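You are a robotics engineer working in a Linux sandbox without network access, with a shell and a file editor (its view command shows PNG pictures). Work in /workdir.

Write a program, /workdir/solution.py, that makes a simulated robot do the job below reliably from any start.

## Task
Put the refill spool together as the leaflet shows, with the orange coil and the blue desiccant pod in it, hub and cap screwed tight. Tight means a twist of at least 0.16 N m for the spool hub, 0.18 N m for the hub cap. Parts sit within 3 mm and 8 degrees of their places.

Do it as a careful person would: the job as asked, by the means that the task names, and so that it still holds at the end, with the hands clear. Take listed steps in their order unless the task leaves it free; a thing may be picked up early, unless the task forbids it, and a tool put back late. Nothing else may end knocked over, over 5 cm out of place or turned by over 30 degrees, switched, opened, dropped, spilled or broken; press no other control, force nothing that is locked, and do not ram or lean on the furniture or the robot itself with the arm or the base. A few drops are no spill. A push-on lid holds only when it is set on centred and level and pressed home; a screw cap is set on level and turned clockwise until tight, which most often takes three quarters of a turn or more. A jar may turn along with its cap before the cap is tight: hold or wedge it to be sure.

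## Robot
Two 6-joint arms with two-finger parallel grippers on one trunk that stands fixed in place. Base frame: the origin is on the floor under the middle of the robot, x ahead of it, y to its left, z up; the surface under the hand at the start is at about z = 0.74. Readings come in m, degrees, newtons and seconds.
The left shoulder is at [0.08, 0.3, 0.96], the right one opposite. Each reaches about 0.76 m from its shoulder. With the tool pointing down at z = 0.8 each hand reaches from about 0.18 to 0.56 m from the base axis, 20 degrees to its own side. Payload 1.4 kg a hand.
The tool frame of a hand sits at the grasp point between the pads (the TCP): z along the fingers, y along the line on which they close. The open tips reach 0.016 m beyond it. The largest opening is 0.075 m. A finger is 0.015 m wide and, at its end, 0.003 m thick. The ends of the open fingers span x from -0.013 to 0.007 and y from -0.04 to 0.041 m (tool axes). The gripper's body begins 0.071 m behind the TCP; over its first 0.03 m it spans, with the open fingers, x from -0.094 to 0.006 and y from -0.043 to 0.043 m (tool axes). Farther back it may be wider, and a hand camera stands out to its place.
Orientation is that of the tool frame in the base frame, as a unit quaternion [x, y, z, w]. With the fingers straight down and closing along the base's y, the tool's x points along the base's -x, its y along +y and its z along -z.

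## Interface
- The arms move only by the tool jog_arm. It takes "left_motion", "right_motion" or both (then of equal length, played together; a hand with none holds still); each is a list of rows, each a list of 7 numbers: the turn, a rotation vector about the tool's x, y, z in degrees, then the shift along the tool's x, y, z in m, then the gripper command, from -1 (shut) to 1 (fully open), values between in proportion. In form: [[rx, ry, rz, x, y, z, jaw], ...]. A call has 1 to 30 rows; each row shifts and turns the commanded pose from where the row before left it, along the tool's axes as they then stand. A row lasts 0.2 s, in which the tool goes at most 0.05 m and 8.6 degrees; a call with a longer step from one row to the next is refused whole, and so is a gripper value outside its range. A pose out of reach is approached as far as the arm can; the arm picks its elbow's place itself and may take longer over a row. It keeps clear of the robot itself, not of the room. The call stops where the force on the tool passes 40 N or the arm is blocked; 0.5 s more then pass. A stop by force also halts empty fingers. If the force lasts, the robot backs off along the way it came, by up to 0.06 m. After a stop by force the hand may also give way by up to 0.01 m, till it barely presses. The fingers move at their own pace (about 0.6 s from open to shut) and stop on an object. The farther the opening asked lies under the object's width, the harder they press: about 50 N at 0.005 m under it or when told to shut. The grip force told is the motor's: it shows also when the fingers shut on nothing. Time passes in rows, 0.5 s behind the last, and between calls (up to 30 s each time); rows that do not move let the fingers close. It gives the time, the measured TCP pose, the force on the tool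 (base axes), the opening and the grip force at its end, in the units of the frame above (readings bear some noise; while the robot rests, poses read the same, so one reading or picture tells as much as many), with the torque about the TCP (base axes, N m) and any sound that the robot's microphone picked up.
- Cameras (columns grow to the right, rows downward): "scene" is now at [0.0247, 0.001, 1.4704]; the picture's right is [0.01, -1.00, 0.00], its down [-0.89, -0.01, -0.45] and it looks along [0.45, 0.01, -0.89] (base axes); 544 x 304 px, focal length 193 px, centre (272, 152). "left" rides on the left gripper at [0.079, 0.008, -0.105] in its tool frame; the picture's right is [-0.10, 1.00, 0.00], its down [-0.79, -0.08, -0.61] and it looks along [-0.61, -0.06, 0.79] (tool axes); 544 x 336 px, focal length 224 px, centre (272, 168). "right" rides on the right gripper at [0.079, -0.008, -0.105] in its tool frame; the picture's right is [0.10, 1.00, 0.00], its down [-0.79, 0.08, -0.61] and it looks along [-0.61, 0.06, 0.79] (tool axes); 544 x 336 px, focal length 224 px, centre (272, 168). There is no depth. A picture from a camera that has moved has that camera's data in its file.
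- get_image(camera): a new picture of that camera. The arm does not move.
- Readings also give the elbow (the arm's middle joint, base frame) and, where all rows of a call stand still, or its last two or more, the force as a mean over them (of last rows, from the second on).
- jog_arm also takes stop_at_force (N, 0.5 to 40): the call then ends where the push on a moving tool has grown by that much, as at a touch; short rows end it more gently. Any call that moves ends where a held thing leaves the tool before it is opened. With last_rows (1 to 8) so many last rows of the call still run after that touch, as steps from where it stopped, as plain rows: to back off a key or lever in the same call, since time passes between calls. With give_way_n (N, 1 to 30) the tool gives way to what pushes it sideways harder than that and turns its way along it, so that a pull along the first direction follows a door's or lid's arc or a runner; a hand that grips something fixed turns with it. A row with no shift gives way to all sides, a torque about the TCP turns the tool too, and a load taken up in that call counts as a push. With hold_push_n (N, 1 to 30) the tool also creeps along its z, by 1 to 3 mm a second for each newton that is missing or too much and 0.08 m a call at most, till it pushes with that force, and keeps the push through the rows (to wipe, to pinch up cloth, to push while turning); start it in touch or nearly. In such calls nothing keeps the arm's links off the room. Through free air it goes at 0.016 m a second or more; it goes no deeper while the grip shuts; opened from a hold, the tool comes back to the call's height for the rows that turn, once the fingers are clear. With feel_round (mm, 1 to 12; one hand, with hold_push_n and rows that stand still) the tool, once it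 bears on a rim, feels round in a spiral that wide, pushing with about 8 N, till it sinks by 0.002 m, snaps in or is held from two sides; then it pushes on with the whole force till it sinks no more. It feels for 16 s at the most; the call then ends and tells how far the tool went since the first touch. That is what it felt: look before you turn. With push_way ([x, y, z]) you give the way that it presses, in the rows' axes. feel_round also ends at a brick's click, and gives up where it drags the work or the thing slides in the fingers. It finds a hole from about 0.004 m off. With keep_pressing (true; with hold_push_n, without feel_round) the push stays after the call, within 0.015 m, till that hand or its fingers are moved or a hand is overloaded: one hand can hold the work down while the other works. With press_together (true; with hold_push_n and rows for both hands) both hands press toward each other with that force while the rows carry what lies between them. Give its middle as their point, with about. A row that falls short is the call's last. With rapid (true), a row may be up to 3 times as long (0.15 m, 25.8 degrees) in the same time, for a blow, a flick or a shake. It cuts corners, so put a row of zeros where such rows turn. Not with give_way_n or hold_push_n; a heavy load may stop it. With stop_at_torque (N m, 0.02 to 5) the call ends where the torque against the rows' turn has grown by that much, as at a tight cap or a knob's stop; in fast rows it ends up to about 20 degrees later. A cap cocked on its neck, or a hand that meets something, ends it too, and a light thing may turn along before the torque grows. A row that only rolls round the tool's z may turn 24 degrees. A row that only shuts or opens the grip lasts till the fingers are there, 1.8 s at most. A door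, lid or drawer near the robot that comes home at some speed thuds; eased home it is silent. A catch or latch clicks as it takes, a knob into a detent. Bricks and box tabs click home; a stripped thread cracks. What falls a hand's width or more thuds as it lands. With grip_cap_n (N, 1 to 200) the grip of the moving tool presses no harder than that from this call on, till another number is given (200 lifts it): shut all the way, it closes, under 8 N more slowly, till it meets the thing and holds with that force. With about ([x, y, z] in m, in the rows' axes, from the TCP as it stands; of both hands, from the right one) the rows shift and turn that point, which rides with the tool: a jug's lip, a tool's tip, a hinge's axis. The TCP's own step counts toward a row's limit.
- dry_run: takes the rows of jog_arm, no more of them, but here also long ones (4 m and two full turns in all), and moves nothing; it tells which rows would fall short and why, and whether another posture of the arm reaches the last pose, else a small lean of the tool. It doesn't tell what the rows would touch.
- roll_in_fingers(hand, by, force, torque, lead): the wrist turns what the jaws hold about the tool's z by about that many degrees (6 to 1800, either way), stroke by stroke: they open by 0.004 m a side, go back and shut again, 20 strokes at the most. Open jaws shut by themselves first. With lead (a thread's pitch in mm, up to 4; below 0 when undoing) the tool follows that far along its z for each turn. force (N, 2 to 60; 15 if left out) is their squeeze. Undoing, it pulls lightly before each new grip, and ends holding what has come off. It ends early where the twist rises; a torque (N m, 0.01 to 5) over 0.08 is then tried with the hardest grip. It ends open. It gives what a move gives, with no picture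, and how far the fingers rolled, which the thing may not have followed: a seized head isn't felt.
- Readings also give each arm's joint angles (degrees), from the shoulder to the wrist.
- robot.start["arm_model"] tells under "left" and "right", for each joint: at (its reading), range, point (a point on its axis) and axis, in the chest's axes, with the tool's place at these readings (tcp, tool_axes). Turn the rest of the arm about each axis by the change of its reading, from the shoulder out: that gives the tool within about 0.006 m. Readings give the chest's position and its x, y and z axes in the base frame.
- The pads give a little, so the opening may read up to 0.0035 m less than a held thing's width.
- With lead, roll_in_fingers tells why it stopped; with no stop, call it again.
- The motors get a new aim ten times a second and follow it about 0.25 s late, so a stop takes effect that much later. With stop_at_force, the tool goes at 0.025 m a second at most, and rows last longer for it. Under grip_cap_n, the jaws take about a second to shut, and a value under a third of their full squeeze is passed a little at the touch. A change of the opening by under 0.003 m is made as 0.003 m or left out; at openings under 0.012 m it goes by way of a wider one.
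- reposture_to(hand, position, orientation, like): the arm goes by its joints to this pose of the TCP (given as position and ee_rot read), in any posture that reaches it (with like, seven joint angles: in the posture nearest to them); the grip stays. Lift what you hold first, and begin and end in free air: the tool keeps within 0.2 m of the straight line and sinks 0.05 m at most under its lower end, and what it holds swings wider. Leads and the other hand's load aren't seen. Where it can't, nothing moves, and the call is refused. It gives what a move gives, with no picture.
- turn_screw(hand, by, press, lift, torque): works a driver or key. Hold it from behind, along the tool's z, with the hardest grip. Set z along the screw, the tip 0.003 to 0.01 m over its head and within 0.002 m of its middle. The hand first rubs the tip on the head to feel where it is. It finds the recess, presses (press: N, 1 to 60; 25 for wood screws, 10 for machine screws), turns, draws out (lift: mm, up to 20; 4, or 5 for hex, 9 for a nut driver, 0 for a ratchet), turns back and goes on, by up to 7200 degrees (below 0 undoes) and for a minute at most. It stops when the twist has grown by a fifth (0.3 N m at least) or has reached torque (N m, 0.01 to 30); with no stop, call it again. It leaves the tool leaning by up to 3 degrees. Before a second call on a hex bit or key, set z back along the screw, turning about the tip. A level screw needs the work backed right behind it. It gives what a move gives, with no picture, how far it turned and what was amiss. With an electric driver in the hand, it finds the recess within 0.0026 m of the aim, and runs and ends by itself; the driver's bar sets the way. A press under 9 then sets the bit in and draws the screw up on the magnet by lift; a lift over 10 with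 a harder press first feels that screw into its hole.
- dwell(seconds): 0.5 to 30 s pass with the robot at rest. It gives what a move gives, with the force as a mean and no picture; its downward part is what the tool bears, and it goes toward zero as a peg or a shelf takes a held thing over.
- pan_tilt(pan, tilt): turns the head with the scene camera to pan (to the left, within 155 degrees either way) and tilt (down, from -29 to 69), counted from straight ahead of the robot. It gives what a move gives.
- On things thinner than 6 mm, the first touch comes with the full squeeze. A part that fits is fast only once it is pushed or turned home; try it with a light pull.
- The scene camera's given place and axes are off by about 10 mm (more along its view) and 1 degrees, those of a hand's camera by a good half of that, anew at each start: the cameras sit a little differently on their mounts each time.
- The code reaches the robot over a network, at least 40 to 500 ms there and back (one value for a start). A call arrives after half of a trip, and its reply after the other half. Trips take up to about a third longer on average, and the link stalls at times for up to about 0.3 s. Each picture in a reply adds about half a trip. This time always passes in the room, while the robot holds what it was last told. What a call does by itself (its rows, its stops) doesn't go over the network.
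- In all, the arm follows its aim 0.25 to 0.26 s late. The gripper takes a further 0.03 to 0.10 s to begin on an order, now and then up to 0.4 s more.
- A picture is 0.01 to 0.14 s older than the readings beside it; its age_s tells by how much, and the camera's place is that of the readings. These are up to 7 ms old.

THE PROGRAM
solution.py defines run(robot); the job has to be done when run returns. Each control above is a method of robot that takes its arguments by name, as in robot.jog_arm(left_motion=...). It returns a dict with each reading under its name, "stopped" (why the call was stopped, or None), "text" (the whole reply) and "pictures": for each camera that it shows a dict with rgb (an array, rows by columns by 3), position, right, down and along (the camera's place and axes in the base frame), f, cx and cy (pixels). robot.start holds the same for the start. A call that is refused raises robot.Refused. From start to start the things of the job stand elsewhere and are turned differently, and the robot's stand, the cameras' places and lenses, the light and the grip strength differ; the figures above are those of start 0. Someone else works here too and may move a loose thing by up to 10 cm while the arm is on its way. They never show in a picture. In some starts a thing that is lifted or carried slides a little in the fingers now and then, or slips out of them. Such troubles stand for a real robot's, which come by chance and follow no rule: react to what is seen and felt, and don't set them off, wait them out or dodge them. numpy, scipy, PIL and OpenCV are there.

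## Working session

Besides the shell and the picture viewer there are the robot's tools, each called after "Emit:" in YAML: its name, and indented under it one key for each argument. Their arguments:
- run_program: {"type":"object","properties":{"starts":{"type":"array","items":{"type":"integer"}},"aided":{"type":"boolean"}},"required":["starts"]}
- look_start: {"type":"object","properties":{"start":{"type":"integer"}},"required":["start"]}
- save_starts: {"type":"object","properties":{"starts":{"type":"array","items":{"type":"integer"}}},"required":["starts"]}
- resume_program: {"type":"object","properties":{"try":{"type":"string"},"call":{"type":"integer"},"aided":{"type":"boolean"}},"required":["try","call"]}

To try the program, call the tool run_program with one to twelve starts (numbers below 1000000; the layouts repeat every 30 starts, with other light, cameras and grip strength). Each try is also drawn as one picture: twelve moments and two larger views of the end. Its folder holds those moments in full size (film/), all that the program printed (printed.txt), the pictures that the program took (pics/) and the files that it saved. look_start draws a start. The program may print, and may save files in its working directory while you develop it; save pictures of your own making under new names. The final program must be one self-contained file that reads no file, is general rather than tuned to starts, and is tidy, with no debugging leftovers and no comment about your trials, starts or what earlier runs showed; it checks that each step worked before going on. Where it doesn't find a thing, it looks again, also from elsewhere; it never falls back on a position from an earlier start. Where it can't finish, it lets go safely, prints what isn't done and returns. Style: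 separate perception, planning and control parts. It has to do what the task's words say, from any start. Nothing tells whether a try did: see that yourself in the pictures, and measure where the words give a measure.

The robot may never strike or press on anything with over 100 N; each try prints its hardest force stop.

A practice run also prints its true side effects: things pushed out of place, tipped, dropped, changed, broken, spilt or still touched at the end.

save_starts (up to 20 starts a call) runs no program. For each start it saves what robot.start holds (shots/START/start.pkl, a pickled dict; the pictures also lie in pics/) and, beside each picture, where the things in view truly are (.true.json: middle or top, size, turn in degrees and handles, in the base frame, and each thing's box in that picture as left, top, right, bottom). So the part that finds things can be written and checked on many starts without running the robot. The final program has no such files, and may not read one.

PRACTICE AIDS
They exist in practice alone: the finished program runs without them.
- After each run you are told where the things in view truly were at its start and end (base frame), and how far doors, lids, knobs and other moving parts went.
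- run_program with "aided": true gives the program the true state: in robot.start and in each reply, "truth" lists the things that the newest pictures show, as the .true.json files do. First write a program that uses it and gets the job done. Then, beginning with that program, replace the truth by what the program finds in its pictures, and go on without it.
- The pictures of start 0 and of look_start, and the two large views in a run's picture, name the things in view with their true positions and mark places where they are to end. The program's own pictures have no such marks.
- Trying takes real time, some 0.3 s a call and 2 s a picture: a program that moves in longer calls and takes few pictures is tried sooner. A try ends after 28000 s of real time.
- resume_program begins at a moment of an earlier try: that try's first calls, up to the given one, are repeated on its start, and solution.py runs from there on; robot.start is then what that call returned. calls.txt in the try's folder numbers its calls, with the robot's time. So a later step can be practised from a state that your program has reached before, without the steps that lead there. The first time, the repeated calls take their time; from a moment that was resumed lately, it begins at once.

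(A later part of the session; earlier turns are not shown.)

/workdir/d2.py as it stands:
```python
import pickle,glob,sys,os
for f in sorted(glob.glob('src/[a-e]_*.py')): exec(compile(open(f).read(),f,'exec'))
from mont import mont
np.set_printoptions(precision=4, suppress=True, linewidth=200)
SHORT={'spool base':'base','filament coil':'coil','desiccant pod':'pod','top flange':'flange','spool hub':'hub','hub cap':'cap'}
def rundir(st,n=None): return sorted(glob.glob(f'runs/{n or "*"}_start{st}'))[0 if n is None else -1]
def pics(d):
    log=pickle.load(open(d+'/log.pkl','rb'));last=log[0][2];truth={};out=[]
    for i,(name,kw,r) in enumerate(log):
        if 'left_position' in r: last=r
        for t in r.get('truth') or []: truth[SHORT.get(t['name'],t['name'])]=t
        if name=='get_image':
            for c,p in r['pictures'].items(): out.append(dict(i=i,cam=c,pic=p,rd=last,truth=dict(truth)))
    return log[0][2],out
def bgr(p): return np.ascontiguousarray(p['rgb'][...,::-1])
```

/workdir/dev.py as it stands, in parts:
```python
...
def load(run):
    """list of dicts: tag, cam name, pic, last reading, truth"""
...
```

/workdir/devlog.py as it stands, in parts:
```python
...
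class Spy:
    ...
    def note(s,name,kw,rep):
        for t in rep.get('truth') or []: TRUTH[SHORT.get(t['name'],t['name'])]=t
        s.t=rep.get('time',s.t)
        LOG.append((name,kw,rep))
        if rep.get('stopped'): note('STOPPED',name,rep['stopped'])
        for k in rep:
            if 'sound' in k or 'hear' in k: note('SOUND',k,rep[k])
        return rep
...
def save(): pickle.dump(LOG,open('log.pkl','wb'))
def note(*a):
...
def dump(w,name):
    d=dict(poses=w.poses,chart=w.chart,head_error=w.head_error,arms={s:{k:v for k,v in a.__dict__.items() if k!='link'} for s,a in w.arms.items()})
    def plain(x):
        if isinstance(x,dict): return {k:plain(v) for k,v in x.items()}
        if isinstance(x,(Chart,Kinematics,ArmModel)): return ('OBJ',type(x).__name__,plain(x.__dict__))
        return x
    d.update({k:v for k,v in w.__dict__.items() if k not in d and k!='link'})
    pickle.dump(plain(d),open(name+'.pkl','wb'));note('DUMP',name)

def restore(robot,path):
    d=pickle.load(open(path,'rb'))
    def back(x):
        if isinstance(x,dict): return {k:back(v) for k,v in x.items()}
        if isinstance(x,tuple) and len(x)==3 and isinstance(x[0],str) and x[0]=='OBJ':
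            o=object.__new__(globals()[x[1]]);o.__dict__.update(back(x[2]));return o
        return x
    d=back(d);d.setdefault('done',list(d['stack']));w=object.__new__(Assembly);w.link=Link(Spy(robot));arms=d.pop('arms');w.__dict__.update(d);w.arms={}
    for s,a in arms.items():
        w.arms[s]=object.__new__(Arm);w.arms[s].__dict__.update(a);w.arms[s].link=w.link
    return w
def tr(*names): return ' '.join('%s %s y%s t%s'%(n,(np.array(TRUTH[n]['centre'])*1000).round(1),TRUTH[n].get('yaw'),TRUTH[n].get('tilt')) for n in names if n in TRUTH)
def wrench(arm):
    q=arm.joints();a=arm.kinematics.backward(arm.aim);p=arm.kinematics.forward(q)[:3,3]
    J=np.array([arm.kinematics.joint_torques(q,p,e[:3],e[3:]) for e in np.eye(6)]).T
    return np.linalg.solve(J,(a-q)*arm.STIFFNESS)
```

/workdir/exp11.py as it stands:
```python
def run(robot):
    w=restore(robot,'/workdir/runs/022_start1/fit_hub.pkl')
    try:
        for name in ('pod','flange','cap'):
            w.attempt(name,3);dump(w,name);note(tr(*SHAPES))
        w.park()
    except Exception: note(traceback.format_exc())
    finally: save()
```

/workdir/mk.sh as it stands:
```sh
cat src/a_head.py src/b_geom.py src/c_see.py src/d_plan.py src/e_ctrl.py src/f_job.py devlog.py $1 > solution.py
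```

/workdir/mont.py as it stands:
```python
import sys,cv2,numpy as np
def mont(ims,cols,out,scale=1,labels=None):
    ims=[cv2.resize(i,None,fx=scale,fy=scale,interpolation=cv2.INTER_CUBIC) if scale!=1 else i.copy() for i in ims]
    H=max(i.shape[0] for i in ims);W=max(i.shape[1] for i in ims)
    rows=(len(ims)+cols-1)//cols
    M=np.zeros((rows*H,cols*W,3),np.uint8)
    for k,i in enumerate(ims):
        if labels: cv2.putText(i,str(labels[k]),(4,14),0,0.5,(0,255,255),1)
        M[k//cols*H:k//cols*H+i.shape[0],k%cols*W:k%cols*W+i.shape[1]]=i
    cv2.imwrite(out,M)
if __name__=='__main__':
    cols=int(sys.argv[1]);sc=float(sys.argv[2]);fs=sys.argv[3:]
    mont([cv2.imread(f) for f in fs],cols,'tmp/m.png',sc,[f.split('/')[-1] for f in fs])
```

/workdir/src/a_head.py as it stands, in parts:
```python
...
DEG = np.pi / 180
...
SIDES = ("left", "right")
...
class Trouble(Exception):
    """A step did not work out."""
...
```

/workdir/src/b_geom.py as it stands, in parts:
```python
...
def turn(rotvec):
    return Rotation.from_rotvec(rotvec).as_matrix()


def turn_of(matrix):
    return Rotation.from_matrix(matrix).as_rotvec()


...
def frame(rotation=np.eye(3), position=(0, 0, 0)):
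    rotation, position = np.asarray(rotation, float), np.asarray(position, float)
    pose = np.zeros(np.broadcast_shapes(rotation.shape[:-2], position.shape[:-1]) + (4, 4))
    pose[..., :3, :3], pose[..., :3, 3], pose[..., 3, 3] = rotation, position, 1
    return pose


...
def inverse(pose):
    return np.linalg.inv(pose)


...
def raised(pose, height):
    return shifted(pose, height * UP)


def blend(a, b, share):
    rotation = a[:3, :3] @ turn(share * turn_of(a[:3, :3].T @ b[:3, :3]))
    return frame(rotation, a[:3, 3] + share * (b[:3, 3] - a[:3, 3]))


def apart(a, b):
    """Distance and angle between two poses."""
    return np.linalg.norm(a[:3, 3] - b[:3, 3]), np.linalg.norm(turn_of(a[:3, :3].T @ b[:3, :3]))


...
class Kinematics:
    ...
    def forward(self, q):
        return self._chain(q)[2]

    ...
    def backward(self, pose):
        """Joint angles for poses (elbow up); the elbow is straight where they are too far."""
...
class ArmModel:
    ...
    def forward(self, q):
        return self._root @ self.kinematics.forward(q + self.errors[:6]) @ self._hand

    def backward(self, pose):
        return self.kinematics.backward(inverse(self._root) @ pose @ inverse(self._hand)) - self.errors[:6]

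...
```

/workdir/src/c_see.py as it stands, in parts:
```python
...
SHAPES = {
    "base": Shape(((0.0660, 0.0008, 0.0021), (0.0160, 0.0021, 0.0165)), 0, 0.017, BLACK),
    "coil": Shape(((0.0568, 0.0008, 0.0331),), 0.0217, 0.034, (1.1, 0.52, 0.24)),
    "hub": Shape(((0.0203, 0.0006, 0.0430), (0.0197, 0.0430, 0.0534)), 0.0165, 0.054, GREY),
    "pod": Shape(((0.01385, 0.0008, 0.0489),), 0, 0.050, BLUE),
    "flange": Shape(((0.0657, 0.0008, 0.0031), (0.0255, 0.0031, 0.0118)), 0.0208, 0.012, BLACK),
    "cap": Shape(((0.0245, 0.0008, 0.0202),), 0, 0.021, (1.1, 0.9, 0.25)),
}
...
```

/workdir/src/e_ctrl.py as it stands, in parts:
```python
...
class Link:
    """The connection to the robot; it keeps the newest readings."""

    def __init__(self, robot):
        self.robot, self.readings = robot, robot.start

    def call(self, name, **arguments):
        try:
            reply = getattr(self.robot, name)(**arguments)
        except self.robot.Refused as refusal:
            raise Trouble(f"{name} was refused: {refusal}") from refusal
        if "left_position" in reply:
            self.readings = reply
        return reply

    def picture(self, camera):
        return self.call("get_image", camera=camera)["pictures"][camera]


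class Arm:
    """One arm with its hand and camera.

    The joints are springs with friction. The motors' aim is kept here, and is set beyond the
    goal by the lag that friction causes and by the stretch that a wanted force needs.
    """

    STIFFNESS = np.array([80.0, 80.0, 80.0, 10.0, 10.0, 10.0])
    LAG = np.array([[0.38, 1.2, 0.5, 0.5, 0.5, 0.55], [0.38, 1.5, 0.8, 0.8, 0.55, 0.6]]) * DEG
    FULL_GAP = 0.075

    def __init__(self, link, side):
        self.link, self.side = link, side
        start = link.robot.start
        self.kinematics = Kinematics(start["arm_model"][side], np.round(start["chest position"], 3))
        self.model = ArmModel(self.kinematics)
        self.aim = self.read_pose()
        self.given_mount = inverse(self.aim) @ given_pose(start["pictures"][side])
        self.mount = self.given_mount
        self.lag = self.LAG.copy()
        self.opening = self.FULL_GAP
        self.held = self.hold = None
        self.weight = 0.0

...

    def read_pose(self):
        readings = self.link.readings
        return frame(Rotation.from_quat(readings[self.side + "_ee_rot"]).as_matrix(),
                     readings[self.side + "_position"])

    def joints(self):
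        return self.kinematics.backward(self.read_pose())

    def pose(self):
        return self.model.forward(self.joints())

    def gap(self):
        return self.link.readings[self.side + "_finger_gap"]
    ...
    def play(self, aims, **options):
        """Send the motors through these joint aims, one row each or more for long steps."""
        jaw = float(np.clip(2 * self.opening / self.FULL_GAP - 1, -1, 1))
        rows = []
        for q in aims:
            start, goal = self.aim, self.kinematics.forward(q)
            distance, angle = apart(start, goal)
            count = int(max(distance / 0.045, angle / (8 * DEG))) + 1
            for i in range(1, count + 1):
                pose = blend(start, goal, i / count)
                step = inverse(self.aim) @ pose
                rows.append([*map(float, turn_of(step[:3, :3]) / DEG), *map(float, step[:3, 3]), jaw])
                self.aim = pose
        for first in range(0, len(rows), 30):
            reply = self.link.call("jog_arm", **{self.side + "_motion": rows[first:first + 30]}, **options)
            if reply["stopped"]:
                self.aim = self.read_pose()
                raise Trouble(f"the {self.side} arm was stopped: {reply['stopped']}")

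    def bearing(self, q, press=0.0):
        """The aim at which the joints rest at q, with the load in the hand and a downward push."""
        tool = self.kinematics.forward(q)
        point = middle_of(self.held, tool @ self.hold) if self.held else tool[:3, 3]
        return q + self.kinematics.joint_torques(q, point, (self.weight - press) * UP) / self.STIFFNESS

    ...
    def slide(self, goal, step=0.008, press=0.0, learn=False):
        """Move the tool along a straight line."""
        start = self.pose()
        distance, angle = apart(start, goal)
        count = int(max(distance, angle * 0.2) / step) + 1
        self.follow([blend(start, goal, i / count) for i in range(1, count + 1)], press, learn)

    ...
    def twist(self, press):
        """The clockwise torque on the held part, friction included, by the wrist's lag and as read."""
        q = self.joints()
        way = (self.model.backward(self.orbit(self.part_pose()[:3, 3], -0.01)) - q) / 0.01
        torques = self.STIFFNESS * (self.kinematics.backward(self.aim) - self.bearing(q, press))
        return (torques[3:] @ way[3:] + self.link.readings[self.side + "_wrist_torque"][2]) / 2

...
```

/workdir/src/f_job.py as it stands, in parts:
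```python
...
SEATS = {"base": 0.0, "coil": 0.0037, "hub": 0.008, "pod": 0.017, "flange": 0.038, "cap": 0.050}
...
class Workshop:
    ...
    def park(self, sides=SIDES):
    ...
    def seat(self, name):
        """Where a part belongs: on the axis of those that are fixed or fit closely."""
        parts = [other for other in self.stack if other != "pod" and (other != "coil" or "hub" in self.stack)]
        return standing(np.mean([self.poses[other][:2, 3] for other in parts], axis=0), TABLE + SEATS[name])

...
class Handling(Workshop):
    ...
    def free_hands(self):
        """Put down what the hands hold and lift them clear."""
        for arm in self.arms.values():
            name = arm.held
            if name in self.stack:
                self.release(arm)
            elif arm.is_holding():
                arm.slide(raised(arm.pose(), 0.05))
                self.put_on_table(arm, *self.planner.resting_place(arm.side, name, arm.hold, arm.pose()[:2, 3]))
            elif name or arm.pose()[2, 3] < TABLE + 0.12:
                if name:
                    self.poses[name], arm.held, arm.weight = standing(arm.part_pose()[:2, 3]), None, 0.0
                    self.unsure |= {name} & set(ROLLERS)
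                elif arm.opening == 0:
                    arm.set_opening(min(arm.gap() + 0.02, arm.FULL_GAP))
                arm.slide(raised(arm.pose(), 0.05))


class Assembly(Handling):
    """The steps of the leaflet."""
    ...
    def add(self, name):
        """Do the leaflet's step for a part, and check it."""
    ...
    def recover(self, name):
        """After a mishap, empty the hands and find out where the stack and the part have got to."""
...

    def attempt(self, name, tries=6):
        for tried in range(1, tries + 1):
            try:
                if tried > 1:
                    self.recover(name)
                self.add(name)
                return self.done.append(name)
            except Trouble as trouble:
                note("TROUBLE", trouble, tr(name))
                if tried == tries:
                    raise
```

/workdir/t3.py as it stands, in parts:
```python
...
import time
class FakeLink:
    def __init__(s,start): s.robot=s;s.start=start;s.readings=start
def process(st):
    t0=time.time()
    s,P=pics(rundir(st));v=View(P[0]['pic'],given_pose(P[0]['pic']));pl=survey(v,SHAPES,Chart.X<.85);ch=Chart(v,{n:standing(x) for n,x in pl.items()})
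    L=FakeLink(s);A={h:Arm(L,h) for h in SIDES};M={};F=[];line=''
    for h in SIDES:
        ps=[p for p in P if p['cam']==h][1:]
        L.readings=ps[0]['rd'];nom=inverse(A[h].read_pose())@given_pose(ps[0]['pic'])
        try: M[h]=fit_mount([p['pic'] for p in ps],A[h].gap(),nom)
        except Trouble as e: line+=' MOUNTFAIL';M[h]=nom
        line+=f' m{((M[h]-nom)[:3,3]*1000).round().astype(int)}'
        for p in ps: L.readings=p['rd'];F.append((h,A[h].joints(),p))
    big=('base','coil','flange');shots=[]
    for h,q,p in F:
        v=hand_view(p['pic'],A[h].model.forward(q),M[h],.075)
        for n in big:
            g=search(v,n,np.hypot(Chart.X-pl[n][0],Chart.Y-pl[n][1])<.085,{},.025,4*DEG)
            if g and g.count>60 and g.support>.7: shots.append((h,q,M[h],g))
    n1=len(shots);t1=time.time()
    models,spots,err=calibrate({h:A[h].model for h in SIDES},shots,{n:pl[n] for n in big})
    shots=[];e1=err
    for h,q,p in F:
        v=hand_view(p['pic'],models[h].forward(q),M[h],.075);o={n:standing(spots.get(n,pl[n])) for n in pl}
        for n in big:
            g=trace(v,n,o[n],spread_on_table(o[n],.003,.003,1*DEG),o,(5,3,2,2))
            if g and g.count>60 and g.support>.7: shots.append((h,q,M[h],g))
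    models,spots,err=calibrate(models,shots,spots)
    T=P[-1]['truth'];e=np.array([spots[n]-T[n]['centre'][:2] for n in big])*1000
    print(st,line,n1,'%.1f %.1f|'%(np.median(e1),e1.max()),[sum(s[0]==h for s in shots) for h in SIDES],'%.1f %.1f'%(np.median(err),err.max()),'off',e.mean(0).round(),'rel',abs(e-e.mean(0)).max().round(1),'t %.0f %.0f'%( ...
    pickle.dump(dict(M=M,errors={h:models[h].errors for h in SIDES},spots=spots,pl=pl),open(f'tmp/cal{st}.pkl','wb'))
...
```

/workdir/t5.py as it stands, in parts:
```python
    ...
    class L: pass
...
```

```bash
cd /workdir && cat $(ls -d runs/* | tail -1)/out.txt | grep -v "sight \(base\|coil\|hub\) s" | cut -c1-190 | head -120
```

```text
2 664s plan pod right True 0.2509 [ 26.  27.  26. -75.  -0.   4.] [ 59.  48. -16. -55.  -1.   1.]
4 670s sight pod s1.00 n101 [-7.   1.5  2.4  0.1 -0. ] at [ 397.5 -135.7  767.4] err [-13.   0.   2.] tilt 0
6 674s sight pod s1.00 n100 [-0.7  0.1  0.   0.1 -0.2] at [ 396.7 -135.6  767.4] err [-13.   0.   2.] tilt 0
10 683s grip pod [-0.31  0.49  0.1 ] 0.0279 14.0
12 686s hold pod  s1.00 n76 [-1.4 -0.8  0.2  0.4 -4. ] at [ 394.4 -138.5  797. ] err [-15.  -4.   4.] tilt 0
14 690s hold pod  s0.91 n69 [-0.5  0.1  0.4  0.2 -0.3] at [321.6 128.8 850.6] err [-14.  -3.   5.] tilt 4
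27 722s hook pod 1 [-1.33  0.51 -0.2 ] [-2.33 -0.42 -4.11] depth [-0.61  2.68 12.82]
28 726s in pod 23.4317
32 732s overlap 0.8963
32 732s DUMP pod
32 732s base [327. 132. 748.] y172.0 t0 coil [327. 132. 761.] y-93.0 t0 hub [327. 132. 775.] y35.0 t0 pod [327. 131. 782.] y-62.0 t0 flange [ 436. -269.  746.] y-23.0 t0 cap [ 311. -120.  75
34 739s plan flange right True 0.1884 [  6.  32.  26. -76.  -1.   5.] [ 60.  55. -26. -47.  -1.   1.]
36 744s sight flange s0.95 n180 [0.8 1.2 0.6 0.  0.2] at [ 425.  -268.1  746.6] err [-11.   1.   1.] tilt 0
38 747s sight flange s0.87 n146 [-0.6 -0.1  0.3  0.1 -0.1] at [ 424.4 -268.2  747. ] err [-12.   1.   1.] tilt 0
43 758s grip flange [0.22 0.71 0.04] 0.0512 25.6
45 760s hold flange  s0.60 n94 [ 0.1 -0.7 -0.7  0.1 -0.2] at [ 423.7 -269.1  772.9] err [-10.  -1.   1.] tilt 1
46 765s STOPPED jog_arm stopped in row 19 (right hand): the held thing left the tool; the commanded pose is now the measured one
46 765s TROUBLE the right arm was stopped: stopped in row 19 (right hand): the held thing left the tool; the commanded pose is now the measured one flange [436.  70. 748.] y21.0 t2
50 780s sight flange SEAT s0.10 n12 [ 4.5 -3.1 -0.4 -0.3 -0.2] at [318.7 127.6 783.6] err [-117.   58.   36.] tilt 2
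52 785s sight flange s0.93 n172 [ 2.7 -3.5  2.2  0.4  0.7] at [425.   69.5 748.2] err [-11.  -0.   0.] tilt 2
54 791s plan flange right True 0.2535 [ 46.  57. -21. -59.   1.   4.] [ 60.  49. -15. -58.  -1.   0.]
56 798s sight flange s0.92 n158 [-1.9  2.2  0.4  0.4  0.7] at [423.2  71.6 748.6] err [-13.   2.   1.] tilt 2
58 802s sight flange s0.93 n137 [ 0.8 -0.3  0.3  0.3  0.1] at [424.1  71.3 748.9] err [-12.   1.   1.] tilt 2
60 806s grip flange [-0.93  0.29 -0.46] 0.0512 26.0
62 809s hold flange  s0.53 n80 [-1.3 -0.6 -0.5  0.1  0. ] at [423.   70.  773.4] err [-11.   0.   1.] tilt 2
64 812s hold flange  s0.98 n150 [-1.2 -0.7 -0.6  0.2  0.1] at [421.1  68.3 833.1] err [-12.   2.   1.] tilt 1
66 816s hold flange  s0.89 n134 [-0.   0.1  0.  -0.1  0. ] at [313.2 128.7 822. ] err [-11.   1.   1.] tilt 1
73 838s hook flange 1 [-0.04 -0.84 -1.29] [-0.22 -0.86 -0.15] depth [-0.9   0.61 10.17]
74 840s in flange 38.2718
78 846s sight coil none
78 846s sight flange s0.93 n133 [ 0.5  0.9  1.1 -0.1  0.1] at [315.2 133.8 785.1] err [-12.   2.   1.] tilt 0
78 846s sight flange SEAT s0.94 n134 [-0.   0.1  1.1 -0.1  0.1] at [315.2 133.8 785.1] err [-12.   2.   1.] tilt 0
78 846s DUMP flange
78 846s base [327. 132. 748.] y172.0 t0 coil [327. 132. 761.] y-93.0 t0 hub [327. 132. 775.] y35.0 t0 pod [327. 131. 782.] y-62.0 t0 flange [327. 132. 784.] y31.0 t0 cap [ 311. -120.  750.] 
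80 854s plan cap left True 0.1938 [-62.  53. -14. -58.   2.   1.] [-34.  14.  39. -71.  -0.  -6.]
82 861s sight cap s1.00 n88 [ 1.3 -1.4  2.4  0.  -0. ] at [ 297.7 -122.5  752.9] err [-13.  -2.   3.] tilt 0
84 864s sight cap s0.93 n81 [ 0.4  0.4  0.1 -0.  -0. ] at [ 298.1 -122.   753.1] err [-13.  -2.   3.] tilt 0
90 876s grip cap [-4.21  0.72 -1.23] 0.049 53.8
92 878s hold cap  s0.95 n56 [-0.5  3.5 -0.2 -0.7 -0.9] at [ 304.7 -117.5  776.6] err [-10.  -1.   4.] tilt 1
94 883s hold cap  s0.93 n56 [-0.2  0.2  0.2  0.5 -1.5] at [319.4 134.  836. ] err [-12.   1.   2.] tilt 1
94 883s sight coil none
94 883s sight flange s0.81 n77 [ 0.9 -1.7  1.   0.   0.1] at [316.1 132.1 785. ] err [-11.   0.   1.] tilt 0
107 916s hook cap 1 [-2.22 -1.17 -0.54] [-3.75  0.16 -0.7 ] depth [-5.34  0.2  -0.1 ]
110 921s hold cap  s0.95 n57 [-0.1 -0.   0.   0.2 -0.2] at [321.8 131.9 833.4] err [-12.   1.   2.] tilt 1
110 921s sight coil none
110 921s sight flange s0.81 n76 [-0.2 -1.3  1.3  0.1  0.1] at [315.9 130.8 785.3] err [-11.  -1.   1.] tilt 0
123 953s hook cap -1 [ 0.75 -2.77  3.41] [-3.78  1.01 -1.03] depth [-7.84  0.13  1.26]
126 958s hold cap  s0.98 n59 [-1.6 -0.1  0.2  0.2  5.4] at [322.5 131.  831.3] err [-12.   0.   2.] tilt 7
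126 958s sight coil none
126 958s sight flange s0.76 n68 [3.7 1.7 1.1 0.1 0. ] at [319.6 132.6 785.1] err [-11.  -1.   1.] tilt 0
139 991s hook cap 1 [-3.24 -1.21 -1.57] [-5.5  -0.89 -0.47] depth [-6.46  2.07  0.07]
142 997s hold cap  s0.95 n56 [-0.5  0.   0.2  0.2  0.9] at [322.9 132.2 829.8] err [-12.   1.   2.] tilt 3
142 997s sight coil none
142 997s sight flange s0.77 n75 [ 0.7 -1.6  1.2  0.1  0. ] at [320.3 131.  785.2] err [-11.  -0.   1.] tilt 0
155 1029s hook cap -1 [-1.69  0.82 -0.63] [-2.34  0.99  0.31] depth [-5.24 -2.2   6.66]
156 1031s in cap 55.5107
156 1031s Traceback (most recent call last):
  File "solution.py", line 1866, in run
    w.attempt(name,3);dump(w,name);note(tr(*SHAPES))
    ~~~~~~~~~^^^^^^^^
  File "solution.py", line 1795, in attempt
    self.add(name)
    ~~~~~~~~^^^^^^
  File "solution.py", line 1767, in add
    arm = self.screw(name)
  File "solution.py", line 1700, in screw
    first, angle = self.planner.stroke(arm.side, name, self.seat(name), arm.hold, self.stack)
                                                       ~~~~~~~~~^^^^^^
  File "solution.py", line 1454, in seat
    return standing(np.mean([self.poses[other][:2, 3] for other in parts], axis=0), TABLE + SEATS[name])
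                             ~~~~~~~~~~^^^^^^^
KeyError: 'cap'
```

```bash
cd /workdir && cat > t10.py <<'E'
from d2 import *
np.set_printoptions(precision=2,suppress=True,linewidth=220)
def back(x):
    if isinstance(x,dict): return {k:back(v) for k,v in x.items()}
    if isinstance(x,tuple) and len(x)==3 and isinstance(x[0],str) and x[0]=='OBJ':
        o=object.__new__(globals()[x[1]]);o.__dict__.update(back(x[2]));return o
    return x
d=back(pickle.load(open('runs/022_start1/fit_hub.pkl','rb')));L=pickle.load(open('runs/029_start1/log.pkl','rb'))
side='left';a=d['arms'][side];K=a['kinematics'];aim=a['aim'];print(a['lag']/DEG, d['arms']['right']['lag']/DEG)
def rp(r): return frame(Rotation.from_quat(r[side+'_ee_rot']).as_matrix(),r[side+'_position'])
q=K.backward(rp(L[0][2]))
for i,(n,kw,r) in enumerate(L):
    if n!='jog_arm' or side+'_motion' not in kw: continue
    A=[]
    for row in kw[side+'_motion']:
        aim=aim@frame(turn(np.array(row[:3])*DEG),row[3:6]);A.append(K.backward(aim))
    q1=K.backward(rp(r))
    if 83<=i<=107 and len(A)>2: print(i,len(A),'want',(A[-1]-q)/DEG,'lead',(A[-2]-A[-1])/DEG,'left',(A[-1]-q1)/DEG)
    q=q1
E
python3 t10.py
```

```text
[[0.34 1.01 0.79 0.5  0.69 0.56]
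 [0.5  1.5  0.66 1.41 0.63 0.49]] [[0.38 1.2  0.5  0.5  0.5  0.55]
 [0.38 1.5  0.8  0.8  0.55 0.6 ]]
83 12 want [-1.01  7.21  0.11 -6.87 -0.27 -0.07] lead [-0.5   1.01 -0.66 -1.41 -0.63 -0.23] left [-0.84 -0.31  1.07  0.01  0.05 -0.04]
85 10 want [-0.84  2.03  2.77 -4.06  0.08 -0.05] lead [-0.76  0.9   0.79 -1.41  0.37 -0.13] left [-0.75 -0.17  0.83 -0.18  0.09 -0.03]
86 4 want [-0.75 -0.17  0.83 -0.18  0.09 -0.  ] lead [-0.61 -1.2   0.63 -1.13  0.56 -0.  ] left [-0.72 -0.14  0.78 -0.31  0.04 -0.02]
87 4 want [-0.72 -0.14  0.78 -0.31  0.   -0.  ] lead [-0.74 -1.47  0.77 -1.38 -0.   -0.  ] left [-0.69 -0.16  0.87 -0.38 -0.01 -0.04]
88 4 want [-0.69 -0.16  0.87 -0.38  0.   -0.  ] lead [-0.88 -1.74  0.91 -1.64 -0.   -0.  ] left [-0.51 -0.15  0.84  0.42 -0.08  0.07]
89 4 want [-0.51 -0.15  0.84  0.42  0.   -0.  ] lead [-1.02 -2.01  1.05  0.4  -0.   -0.  ] left [-0.36 -0.21  0.67 -0.2  -0.08 -0.11]
91 8 want [ 0.06 -2.86 -2.04  4.82 -0.02 -0.05] lead [ 0.19 -1.5  -0.28  0.5  -0.09 -0.27] left [-0.62 -1.3   0.82 -0.31  0.02  0.03]
93 18 want [ 25.87 -41.66  51.48  -9.32  -1.04  -6.96] lead [-0.  0. -0. -0.  0.  0.] left [-0.33 -0.92  1.01 -0.32 -0.58 -0.46]
95 18 want [  9.75   5.9   -3.36   2.88 -17.26  -7.36] lead [ 0.34  0.9  -0.28  0.5  -0.61 -0.49] left [-0.29 -0.68  0.4  -0.31 -0.79 -0.41]
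96 4 want [-0.3  -0.01  0.93 -1.44 -0.79 -0.4 ] lead [-0.61 -0.    0.63 -1.13 -0.49 -0.39] left [-0.27  0.06  0.67 -0.24 -0.75 -0.17]
97 4 want [-0.27 -0.02  0.67 -0.24 -0.75  0.01] lead [-0.74  0.    0.77 -1.38 -0.6  -0.  ] left [-0.28 -0.07  0.7   0.05 -0.55 -0.04]
98 4 want [-0.28 -0.02  0.7  -0.01 -0.55 -0.22] lead [-0.88  0.    0.91 -0.   -0.71 -0.39] left [-0.16 -0.06  0.4   0.   -0.53 -0.19]
99 4 want [-0.16 -0.1   0.4  -0.01 -0.53  0.01] lead [-1.02 -1.2   1.05 -0.   -0.82 -0.  ] left [-0.19 -0.05  0.18 -0.04 -0.39 -0.06]
100 4 want [-0.19 -0.02  0.18 -0.01 -0.39 -0.25] lead [-1.16 -0.    1.19  0.   -0.93 -0.39] left [-0.09  0.    0.16  0.01 -0.41 -0.24]
101 4 want [-0.09 -0.02  0.16 -0.01 -0.41 -0.24] lead [-1.29 -0.    1.33  0.   -1.04 -0.48] left [-0.22 -0.04  0.21 -0.09 -0.23  0.14]
102 8 want [-0.23  0.59  0.73 -1.23 -0.23  0.15] lead [-0.76  0.9   0.79 -1.41 -0.61  0.56] left [-0.23 -0.41  0.69 -0.12 -0.14 -0.2 ]
103 4 want [-0.23 -0.41  0.69 -0.12 -0.14 -0.2 ] lead [-0.61 -1.2   0.63 -1.13 -0.49 -0.39] left [-0.22 -0.33  0.61  0.01 -0.16 -0.23]
104 4 want [-0.22 -0.33  0.61 -0.01 -0.16 -0.23] lead [-0.74 -1.47  0.77  0.   -0.6  -0.48] left [-0.21 -0.38  0.69 -0.14 -0.15 -0.22]
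105 14 want [-2.11 -1.06  1.63 -1.01  0.16  1.75] lead [-0.76 -1.5   0.79 -1.41  0.52  0.56] left [-0.68 -0.31  0.93 -0.04 -1.16  0.56]
106 24 want [-9.47 -2.12  4.6  -5.43 15.07  6.15] lead [-0.76  0.23  0.79 -1.41  0.69  0.56] left [-0.74  0.57  1.66 -2.03 -0.09  0.56]
107 11 want [-0.2   1.17  1.95 -2.89 -0.21  0.03] lead [-0.76  0.9   0.79 -1.41 -0.61  0.1 ] left [-0.51  1.05  1.91 -2.7  -0.04  0.09]
```

```bash
cd /workdir && cat >> t10.py <<'E'
print('----')
aim=a['aim'];T=None
for i,(n,kw,r) in enumerate(L):
    if n!='jog_arm': continue
    for row in kw.get(side+'_motion',[]): aim=aim@frame(turn(np.array(row[:3])*DEG),row[3:6])
    if r['stopped']: T=rp(r)@inverse(aim);print(i,'aim-q',(K.backward(aim)-K.backward(rp(r)))/DEG);print(r['text'][-600:])
    if i in (86,96,104): print(i,'bias',(K.backward(T@aim)-K.backward(aim))/DEG)
E
python3 t10.py | sed -n '/----/,$p'
```

```text
----
46 aim-q [ 0.27 -0.23  0.57 -0.1  -0.2  -0.71]
0.492, 0.855, 0.064, 0.151]
right_contact_force: [0.2, -0.3, -0.8]
right_mean force: [-7.92, -7.88, -1.99]
right_wrist_torque: [-0.01, 0.03, -0.02]
right_finger_gap: 0.0235
right_finger_force: 0.1
right_joint angles: [46.3, 56.7, 0.0, 45.4, 59.3, 87.9, -13.1]
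right_elbow: [0.2261, -0.126, 1.1049]
right joints allow a turn about the tool's z of: [130.0, -100.0]
chest position: [-0.0001, -0.0001, 0.96]
chest axes: [[1.0, 0.0, 0.0], [0.0, 1.0, 0.0], [0.0, 0.0, 1.0]]
head pan, tilt: [0.0, 55.9]
stopped in row 19 (right hand): the held thing left the tool; the commanded pose is now the measured one
86 bias [ 0.85  0.91 -1.21  0.52  0.07 -0.45]
96 bias [ 0.58  0.91 -1.1   0.3   0.27 -0.2 ]
104 bias [ 0.58  0.91 -1.1   0.31  0.27 -0.2 ]
```

```bash
cd /workdir && python3 - <<'E'
s=open('src/e_ctrl.py').read()
s=s.replace('''    """The connection to the robot; it keeps the newest readings."""

    def __init__(self, robot):
        self.robot, self.readings = robot, robot.start
''','''    """The connection to the robot; it keeps the newest readings and the commanded poses."""

    def __init__(self, robot):
        self.robot, self.readings = robot, robot.start
        self.aims = {side: self.pose(side) for side in SIDES}
''')
s=s.replace('''        return self.call("get_image", camera=camera)["pictures"][camera]
''','''        return self.call("get_image", camera=camera)["pictures"][camera]

    def pose(self, side):
        return frame(Rotation.from_quat(self.readings[side + "_ee_rot"]).as_matrix(), self.readings[side + "_position"])

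    def jog(self, side, goals, jaw, **options):
        """Command one arm through poses, one row each or more for long steps."""
        poses = [self.aims[side]]
        for goal in goals:
            start, (distance, angle) = poses[-1], apart(poses[-1], goal)
            count = int(max(distance / 0.045, angle / (8 * DEG))) + 1
            poses += [blend(start, goal, i / count) for i in range(1, count + 1)]
        for first in range(0, len(poses) - 1, 30):
            part = np.array(poses[first:first + 31])
            steps = inverse(part[:-1]) @ part[1:]
            rows = np.column_stack([turn_of(steps[:, :3, :3]) / DEG, steps[:, :3, 3], np.full(len(steps), jaw)])
            stopped = self.call("jog_arm", **{side + "_motion": rows.tolist()}, **options)["stopped"]
            self.aims[side] = part[-1]
            if stopped:
                self.aims = {either: self.pose(either) for either in SIDES}
                raise Trouble(f"the {side} arm was {stopped}")
''')
s=s.replace('''        self.aim = self.read_pose()
        self.given_mount = inverse(self.aim) @ given_pose''','''        self.given_mount = inverse(link.pose(side)) @ given_pose''')
a=s.index("    def read_pose(self):");b=s.index("    def pose(self):\n        return self.model")
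s=s[:a]+'''    def joints(self):
        return self.kinematics.backward(self.link.pose(self.side))

    def aim(self):
        return self.kinematics.backward(self.link.aims[self.side])

'''+s[b:]
a=s.index('        """Send the motors through these joint aims');b=s.index("    def bearing(")
s=s[:a]+'''        """Send the motors through these joint aims."""
        jaw = np.clip(2 * self.opening / self.FULL_GAP - 1, -1, 1)
        self.link.jog(self.side, self.kinematics.forward(np.array(aims)), jaw, **options)

'''+s[b:]
s=s.replace("self.kinematics.backward(self.aim)","self.aim()")
open('src/e_ctrl.py','w').write(s)
s=open('src/f_job.py').read()
s=s.replace('''        parts = [other for other in self.stack if other != "pod" and (other != "coil" or "hub" in self.stack)]
''','''        fitting = ("base", "coil", "hub", "flange") if "hub" in self.stack else ("base",)
        parts = [other for other in self.stack if other in fitting and other in self.poses]
''')
s=s.replace('''arm.slide(raised(arm.pose(), 0.05))


class''','''arm.slide(raised(arm.pose(), 0.05))


class''')
open('src/f_job.py','w').write(s)
s=open('devlog.py').read()
s=s.replace("d=dict(poses=w.poses,","d=dict(aims=w.link.aims,poses=w.poses,")
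s=s.replace("    for s,a in arms.items():\n","    w.link.aims=w.__dict__.pop('aims',None) or {s:a.pop('aim') for s,a in arms.items()}\n    for s,a in arms.items():\n")
s=s.replace("a=arm.kinematics.backward(arm.aim)","a=arm.aim()")
open('devlog.py','w').write(s)
E
grep -n "read_pose" *.py src/*.py | grep -v solution | cut -c1-100; sed -i 's/A\[h\].read_pose()/L.pose(h)/' t3.py; sed -i 's/^class FakeLink:/class FakeLink(Link):/' t3.py; sh mk.sh exp11.py
```

```text
exp4.py:7:        P('fk check',apart(L.kinematics.forward(L.joints()),L.read_pose()),L.joints()/DEG,
exp4.py:28:                q=L.joints();pt2=carry(L.read_pose(),np.array([[0,0,.016]]))[0];Fm=np.arr
t3.py:11:        L.readings=ps[0]['rd'];nom=inverse(A[h].read_pose())@given_pose(ps[0]['pic'])
t5.py:17:        L.readings=p['rd'];T=a.pose();print(p['i'],(T[:3,3]*1000).round(1),(a.part_pose()[:
```

Emit:
resume_program:
  try: "022_start1"
  call: 324
  aided: true

```text
start 1: the program ran to its end; ended at 1182 s after 233 calls; force stops 0; side effects: none; picture: runs/030_start1/film.png
truly, at the start (base frame, m): spool base middle [0.336, 0.128, 0.748], turned 176.0 degrees; filament coil middle [0.497, 0.165, 0.757], turned -78.0 degrees; desiccant pod middle [0.41, -0.136, 0.765], turned -91.0 degrees; top flange middle [0.436, -0.269, 0.746], turned -23.0 degrees; spool hub middle [0.335, 0.283, 0.76], turned -92.0 degrees; hub cap middle [0.311, -0.12, 0.75], turned 58.0 degrees
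truly, at the end (base frame, m): spool base middle [0.332, 0.126, 0.748], turned 171.0 degrees; filament coil middle [0.332, 0.127, 0.761], turned -95.0 degrees; top flange middle [0.332, 0.126, 0.784], turned 20.0 degrees; hub cap middle [0.332, 0.126, 0.8], turned 54.0 degrees
```

```bash
cd /workdir && cat $(ls -d runs/* | tail -1)/out.txt | grep -v "sight \(base\|coil\|hub\) [sn]" | cut -c1-170 | head -150
```

```text
2 664s plan pod right True 0.2509 [ 26.  27.  26. -75.  -0.   4.] [ 59.  48. -16. -55.  -1.   1.]
4 670s sight pod s1.00 n101 [-7.1  1.6  2.5  0.  -0.1] at [ 397.4 -135.5  767.5] err [-13.   0.   3.] tilt 0
6 674s sight pod s1.00 n100 [-0.3 -0.2 -0.4  0.1 -0.2] at [ 397.  -135.7  767.1] err [-13.   0.   2.] tilt 0
10 683s grip pod [-0.35  0.49  0.78] 0.0279 13.7
12 686s hold pod  s1.00 n74 [-1.1 -0.4  1.2  0.3 -4. ] at [ 395.2 -137.6  797.5] err [-15.  -2.   3.] tilt 0
14 690s hold pod  s0.92 n67 [-0.7 -0.   0.8  0.2 -0.9] at [322.4 130.8 849.8] err [-15.  -3.   5.] tilt 4
22 714s hook pod 1 [-0.74  0.39 -0.74] [-1.89 -0.28 -4.77] depth [ 0.    3.82 17.69]
23 717s in pod 27.1528
27 723s overlap 0.8533
27 723s DUMP pod
27 723s base [332. 130. 748.] y173.0 t0 coil [332. 130. 761.] y-92.0 t0 hub [332. 130. 775.] y35.0 t0 pod [331. 131. 782.] y-53.0 t0 flange [ 436. -269.  746.] y-23.0 t0 
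29 730s plan flange right True 0.1901 [  6.  32.  26. -76.  -1.   5.] [ 60.  55. -27. -47.  -1.   1.]
31 735s sight flange s0.95 n180 [0.7 1.3 0.9 0.1 0.2] at [ 424.9 -267.9  746.9] err [-11.   1.   1.] tilt 0
33 739s sight flange s0.88 n147 [-0.3 -0.1 -0.2 -0.  -0. ] at [ 424.5 -268.   746.7] err [-11.   1.   1.] tilt 0
38 749s grip flange [ 0.71  0.42 -0.22] 0.0512 25.9
40 751s hold flange  s0.60 n94 [-0.1 -0.1 -0.5  0.2 -0.1] at [ 423.2 -268.3  774.4] err [-11.  -0.   0.] tilt 0
41 755s STOPPED jog_arm stopped in row 9 (right hand): the held thing left the tool; the commanded pose is now the measured one
41 755s TROUBLE the right arm was stopped in row 9 (right hand): the held thing left the tool; the commanded pose is now the measured one flange [ 440. -144.  746.] y-8.0
45 769s sight flange SEAT s0.05 n4 [  3.7  -1.1 -10.7   3.    1.3] at [323.5 127.  773.3] err [-117.  271.   27.] tilt 0
48 780s sight flange none
48 780s sight flange s0.97 n161 [  3.2 -59.3   0.1  -0.1   0.4] at [ 428.1 -141.9  746.1] err [-12.   2.   0.] tilt 0
50 786s plan flange right True 0.1909 [ 24.  38.  15. -71.  -0.   6.] [ 60.  54. -25. -47.  -1.   1.]
52 791s sight flange s0.96 n183 [-0.2 -0.7  0.3  0.1 -0. ] at [ 427.9 -142.6  746.5] err [-12.   1.   0.] tilt 0
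54 795s sight flange s0.96 n161 [-0.2 -0.1  0.4  0.1 -0.2] at [ 427.7 -142.7  746.8] err [-12.   1.   1.] tilt 0
57 802s grip flange [-0.8  -0.14 -1.45] 0.051 26.1
58 804s STOPPED jog_arm stopped in row 8 (right hand): the held thing left the tool; the commanded pose is now the measured one
58 804s TROUBLE the right arm was stopped in row 8 (right hand): the held thing left the tool; the commanded pose is now the measured one flange [ 438. -144.  746.] y-7.0
62 818s sight flange SEAT s0.10 n9 [  2.9   0.8 -10.4   4.1   1.9] at [322.4 128.6 773.6] err [-116.  273.   28.] tilt 0
65 828s sight flange s1.00 n202 [ 0.2  1.2  0.5 -0.1  0.2] at [ 426.8 -142.6  746.5] err [-11.   1.   0.] tilt 0
67 834s plan flange right True 0.1913 [ 24.  38.  15. -71.  -0.   6.] [ 60.  54. -25. -47.  -1.   1.]
69 839s sight flange s0.95 n182 [-0.3 -0.2 -0.1  0.   0. ] at [ 426.5 -142.8  746.3] err [-11.   1.   0.] tilt 0
71 843s sight flange s0.97 n161 [-0.1 -0.1  0.2  0.1 -0.1] at [ 426.3 -142.9  746.6] err [-12.   1.   1.] tilt 0
73 848s grip flange [-0.85  0.18 -0.  ] 0.051 26.0
75 850s hold flange  s0.67 n105 [-0.4 -0.8 -0.7  0.  -0.2] at [ 425.2 -143.8  773.6] err [-12.   1.   1.] tilt 0
77 855s hold flange  s1.00 n153 [-0.  -0.   0.   0.   0.1] at [424.6  68.2 847.9] err [-11.   2.  -0.] tilt 1
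79 859s hold flange  s0.89 n134 [-0.   0.1  0.  -0.   0. ] at [317.7 128.2 826.7] err [-11.   1.   1.] tilt 1
92 890s hook flange 1 [-2.04 -0.58 -1.87] [0.2  1.73 1.52] depth [-1.31  0.19  9.82]
93 893s in flange 38.2515
97 899s sight flange s0.91 n119 [ 0.3  1.   1.2 -0.1  0.2] at [320.2 131.7 785.2] err [-12.   2.   1.] tilt 0
97 899s sight flange SEAT s0.91 n121 [-0.2 -0.2  1.3 -0.2  0.3] at [320.2 131.7 785.3] err [-12.   2.   1.] tilt 0
97 899s DUMP flange
97 899s base [332. 130. 748.] y173.0 t0 coil [332. 130. 761.] y-92.0 t0 hub [332. 130. 775.] y35.0 t0 pod [331. 131. 782.] y-53.0 t0 flange [332. 130. 784.] y23.0 t0 cap 
99 906s plan cap left True 0.1956 [-62.  53. -14. -58.   2.   1.] [-34.  15.  37. -71.  -0.  -6.]
101 913s sight cap s0.99 n87 [ 1.1 -1.5  2.1 -0.  -0. ] at [ 297.6 -122.6  752.6] err [-13.  -3.   3.] tilt 0
103 917s sight cap s1.00 n88 [ 0.3  0.5  1.   0.  -0.1] at [ 297.9 -122.2  753.6] err [-13.  -2.   4.] tilt 0
107 925s grip cap [-0.35 -0.47 -1.33] 0.049 52.9
109 927s hold cap  s0.98 n57 [-0.3  0.4 -0.7 -0.2 -1.1] at [ 297.7 -121.2  778.1] err [-11.  -1.   3.] tilt 1
111 932s hold cap  s0.84 n49 [-1.   0.2  0.2  0.2  1.2] at [319.8 132.7 835.2] err [-12.   1.   1.] tilt 3
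111 932s sight flange s0.75 n72 [ 0.4 -1.5  1.2  0.   0.1] at [320.6 130.2 785.2] err [-11.   0.   1.] tilt 0
118 954s hook cap 1 [-0.85  0.33 -0.4 ] [-1.13 -0.26  1.3 ] depth [-1.31  2.64  6.1 ]
119 956s in cap 56.0023
123 962s run -30 0.1027 53.8727 cap [333. 126. 805.] y53.0 t0 base [333. 126. 748.] y173.0 t0
124 965s run -55 0.0856 53.7525 cap [333. 126. 805.] y28.0 t0 base [333. 126. 748.] y173.0 t0
125 967s run -81 0.0804 53.4796 cap [333. 126. 805.] y3.0 t0 base [333. 126. 748.] y173.0 t0
126 970s run -92 0.0488 53.2436 cap [333. 126. 805.] y-7.0 t0 base [333. 126. 748.] y173.0 t0
133 983s sight flange s0.87 n76 [ 1.5 -4.4  0.7 -0.3 -0. ] at [322.1 125.8 784.7] err [-12.   1.   1.] tilt 0
133 983s sight cap s0.91 n75 [-0.2 -5.4  4.1 -0.2 -0.1] at [320.6 124.6 806.6] err [-12.  -1.   2.] tilt 0
139 994s grip cap [-0.19 -0.3   1.28] 0.049 52.7
143 1000s run 71 0.0594 50.006 cap [333. 126. 805.] y-32.0 t0 base [333. 126. 748.] y173.0 t0
144 1002s run 45 0.0542 49.8039 cap [333. 126. 804.] y-57.0 t0 base [333. 126. 748.] y173.0 t0
145 1005s run 20 0.0772 49.7698 cap [333. 126. 804.] y-82.0 t0 base [333. 126. 748.] y173.0 t0
146 1008s run -4 0.0793 49.7026 cap [333. 126. 804.] y-107.0 t0 base [333. 126. 748.] y173.0 t0
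147 1010s run -29 0.0713 49.6556 cap [333. 126. 804.] y-132.0 t0 base [333. 126. 748.] y173.0 t0
148 1013s run -54 0.0918 49.2777 cap [333. 126. 804.] y-157.0 t0 base [333. 126. 748.] y173.0 t0
149 1016s run -80 0.043 49.1225 cap [333. 126. 804.] y178.0 t0 base [333. 126. 748.] y173.0 t0
150 1018s run -96 0.0472 48.999 cap [333. 126. 803.] y163.0 t0 base [333. 126. 748.] y173.0 t0
157 1032s sight flange s0.93 n77 [-0.6 -0.3  0.9 -0.3 -0.1] at [321.5 125.5 784.9] err [-12.   1.   1.] tilt 0
157 1032s sight cap s0.97 n85 [-1.8 -1.8  3.2 -0.2  0. ] at [320.3 124.1 805.7] err [-13.  -2.   2.] tilt 0
162 1042s grip cap [ 0.   -0.61  0.82] 0.049 53.2
166 1048s run 71 0.0751 50.2245 cap [333. 126. 803.] y138.0 t0 base [333. 126. 748.] y173.0 t0
167 1051s run 45 0.0817 50.2353 cap [333. 126. 803.] y114.0 t0 base [333. 126. 748.] y173.0 t0
168 1053s run 20 0.0834 50.0397 cap [333. 126. 803.] y89.0 t0 base [333. 126. 748.] y173.0 t0
169 1056s run -4 0.0538 49.888 cap [333. 126. 803.] y64.0 t0 base [333. 126. 748.] y173.0 t0
170 1059s run -29 0.0787 49.6621 cap [333. 126. 803.] y39.0 t0 base [333. 126. 748.] y173.0 t0
171 1061s run -54 0.064 49.4263 cap [332. 126. 802.] y14.0 t0 base [333. 126. 748.] y173.0 t0
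172 1064s run -80 0.0689 49.3751 cap [333. 126. 802.] y-12.0 t0 base [332. 126. 748.] y173.0 t0
173 1066s run -96 0.0384 49.265 cap [333. 126. 802.] y-27.0 t0 base [333. 126. 748.] y173.0 t0
180 1081s sight flange s0.93 n80 [-0.3  0.1  0.7 -0.3 -0.1] at [321.2 125.7 784.7] err [-12.   1.   1.] tilt 0
180 1081s sight cap s0.95 n84 [-1.4 -1.4  1.8 -0.2 -0. ] at [319.9 124.  804.3] err [-13.  -2.   2.] tilt 0
186 1092s grip cap [-0.75 -1.25 -0.01] 0.0491 53.4
190 1098s run 71 0.0372 50.124 cap [333. 126. 802.] y-51.0 t0 base [333. 126. 748.] y173.0 t0
191 1100s run 45 0.0876 49.8321 cap [333. 126. 802.] y-76.0 t0 base [333. 126. 748.] y173.0 t0
192 1103s run 20 0.065 49.824 cap [333. 126. 802.] y-101.0 t0 base [333. 126. 748.] y172.0 t0
193 1106s run -4 0.0385 50.0455 cap [332. 126. 801.] y-126.0 t0 base [333. 126. 748.] y172.0 t0
194 1108s run -29 0.0676 49.5582 cap [333. 126. 801.] y-151.0 t0 base [332. 126. 748.] y172.0 t0
195 1111s run -54 0.0618 49.0902 cap [332. 126. 801.] y-176.0 t0 base [332. 126. 748.] y172.0 t0
196 1114s run -80 0.0534 49.1794 cap [332. 126. 801.] y159.0 t0 base [332. 126. 748.] y172.0 t0
197 1116s run -96 0.0651 48.7981 cap [332. 126. 801.] y143.0 t0 base [332. 126. 748.] y172.0 t0
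204 1131s sight flange s0.91 n77 [-0.4  0.1  0.4 -0.3 -0.1] at [320.8 125.8 784.4] err [-12.   1.   0.] tilt 0
204 1131s sight cap s0.95 n83 [-1.5 -1.2  0.4 -0.3  0.1] at [319.4 124.1 802.9] err [-13.  -2.   2.] tilt 0
210 1142s grip cap [-0.42 -0.93  0.2 ] 0.0491 52.5
214 1148s run 71 0.0529 50.3354 cap [332. 126. 801.] y119.0 t0 base [332. 126. 748.] y172.0 t0
215 1151s run 45 0.0432 50.2664 cap [332. 126. 800.] y94.0 t0 base [332. 126. 748.] y172.0 t0
216 1153s run 22 0.2727 50.1068 cap [332. 126. 800.] y71.0 t0 base [332. 126. 748.] y172.0 t0
222 1161s tight 0.2054 cap [332. 126. 800.] y68.0 t0 base [332. 126. 748.] y172.0 t0
223 1163s tight 0.2383 cap [332. 126. 800.] y65.0 t0 base [332. 126. 748.] y172.0 t0
224 1164s tight 0.2955 cap [332. 126. 800.] y61.0 t0 base [332. 126. 748.] y171.0 t0
225 1166s tight 0.3209 cap [332. 126. 800.] y58.0 t0 base [332. 126. 748.] y171.0 t0
226 1168s tight 0.3885 cap [332. 126. 800.] y55.0 t0 base [332. 126. 748.] y171.0 t0
232 1176s sight flange s0.99 n102 [ 0.3  0.3  0.8 -0.1  0.1] at [321.1 126.1 784.8] err [-11.   0.   1.] tilt 0
232 1176s sight cap s0.91 n80 [-1.4  2.8  3.8 -0.  -0. ] at [318.9 128.  804.3] err [-13.   2.   4.] tilt 0
232 1176s sight cap SEAT s0.92 n81 [-1.5  2.3  4.  -0.3 -0.1] at [318.8 128.  804.5] err [-13.   2.   4.] tilt 0
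232 1176s DUMP cap
232 1176s base [332. 126. 748.] y171.0 t0 coil [332. 127. 761.] y-95.0 t0 hub [332. 126. 775.] y33.0 t0 pod [333. 127. 782.] y-59.0 t0 flange [332. 126. 784.] y20.0 t0 ca
```

```bash
cd /workdir && python3 - <<'E'
s=open('src/c_see.py').read()
s=s.replace("((0.01385, 0.0008, 0.0489),)","((0.0140, 0.0008, 0.0491),)").replace("((0.0245, 0.0008, 0.0202),)","((0.0249, 0.0008, 0.0204),)")
open('src/c_see.py','w').write(s)
s=open('src/f_job.py').read()
a=s.index("    def attempt(self")
s=s[:a]+'''    def build(self):
        """Go through the steps in their order; each gets several tries."""
        persist(self.prepare, self.free_hands, 3)
        for name in SEATS:
            persist(lambda: self.add(name), lambda: self.recover(name), 7)
            self.done.append(name)
            dump(self, name); note("DONE", name, tr(*SHAPES))

    def withdraw(self):
        """Let go of everything and take the hands clear."""
        self.free_hands()
        self.park()


def persist(step, remedy, tries):
    """Do a step; if it goes wrong, apply the remedy and try again."""
    for tried in range(1, tries + 1):
        try:
            if tried > 1:
                remedy()
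            return step()
        except Trouble as trouble:
            note("TROUBLE", trouble)
            if tried == tries:
                raise


def run(robot):
    assembly = Assembly(robot)
    try:
        assembly.build()
        print("The spool is put together, with hub and cap screwed tight.")
    except Trouble as trouble:
        print(f"Not fitted: {', '.join(name for name in SEATS if name not in assembly.done)}; {trouble}.")
    try:
        persist(assembly.withdraw, lambda: None, 3)
    except Trouble as trouble:
        print(f"The hands are not clear: {trouble}.")
'''
open('src/f_job.py','w').write(s)
s=open('devlog.py').read()
s=s.replace("if rep.get('stopped'): note('STOPPED',name,rep['stopped'])","if rep.get('stopped'): note('STOPPED',name,rep['stopped'][:70],'gaps',rep['left_finger_gap'],rep['right_finger_gap'],'at',rep['left_position' if 'left_motion' in kw else 'right_position'])")
s=s.replace("LOG.append((name,kw,rep))","LOG.append((name,kw,rep if name in('start','get_image') else {k:v for k,v in rep.items() if k!='pictures'}))")
open('devlog.py','w').write(s)
E
cat > full.py <<'E'
run0=run
def run(robot):
    try: run0(Spy(robot))
    except Exception: note(traceback.format_exc());print(traceback.format_exc())
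    finally: save()
E
cat > summ.py <<'E'
import sys,glob,re,os
import numpy as np
runs=sorted(glob.glob('runs/*'));n=int(sys.argv[1]);
for d in runs[-n:] if len(sys.argv)<3 else [r for r in runs if n<=int(r[5:8])<=int(sys.argv[2])]:
    if not os.path.exists(d+'/out.txt'): print(d,'no log');continue
    L=open(d+'/out.txt').read().split('\n');o=[];tight=[];strokes=0
    for l in L:
        w=l.split()
        if len(w)<3: continue
        k=w[2]
        if k=='plan': o.append(w[3][:2]+w[4][0].upper()+('' if w[5]=='True' else '~'))
        elif k=='hook': dz=float(re.findall(r'-?\d+\.?\d*',l.split('depth')[1])[-1]);o.append('h%.0f'%dz)
        elif k=='tight': tight.append(float(w[3]))
        elif k=='TROUBLE': o.append('<%s:%s>'%(w[0],'SLIP' if 'left the tool' in l else ' '.join(w[3:])[:60]))
        elif k=='stock': o.append('moved:'+w[3])
        elif k=='SOUND': o.append('(%s)'%' '.join(w[4:])[:30])
        elif k=='DONE':
            o.append(('t%d/%.2f '%(len(tight),tight[-1]) if tight else '')+'['+w[3].upper()+'@'+w[0]+']');tight=[]
        elif 'Traceback' in l: o.append('CRASH '+L[-3])
    print(d[5:],L[-2].split()[1] if len(L)>1 and len(L[-2].split())>1 else '',' '.join(o))
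E
sh mk.sh full.py
```

```text
(no output)
```

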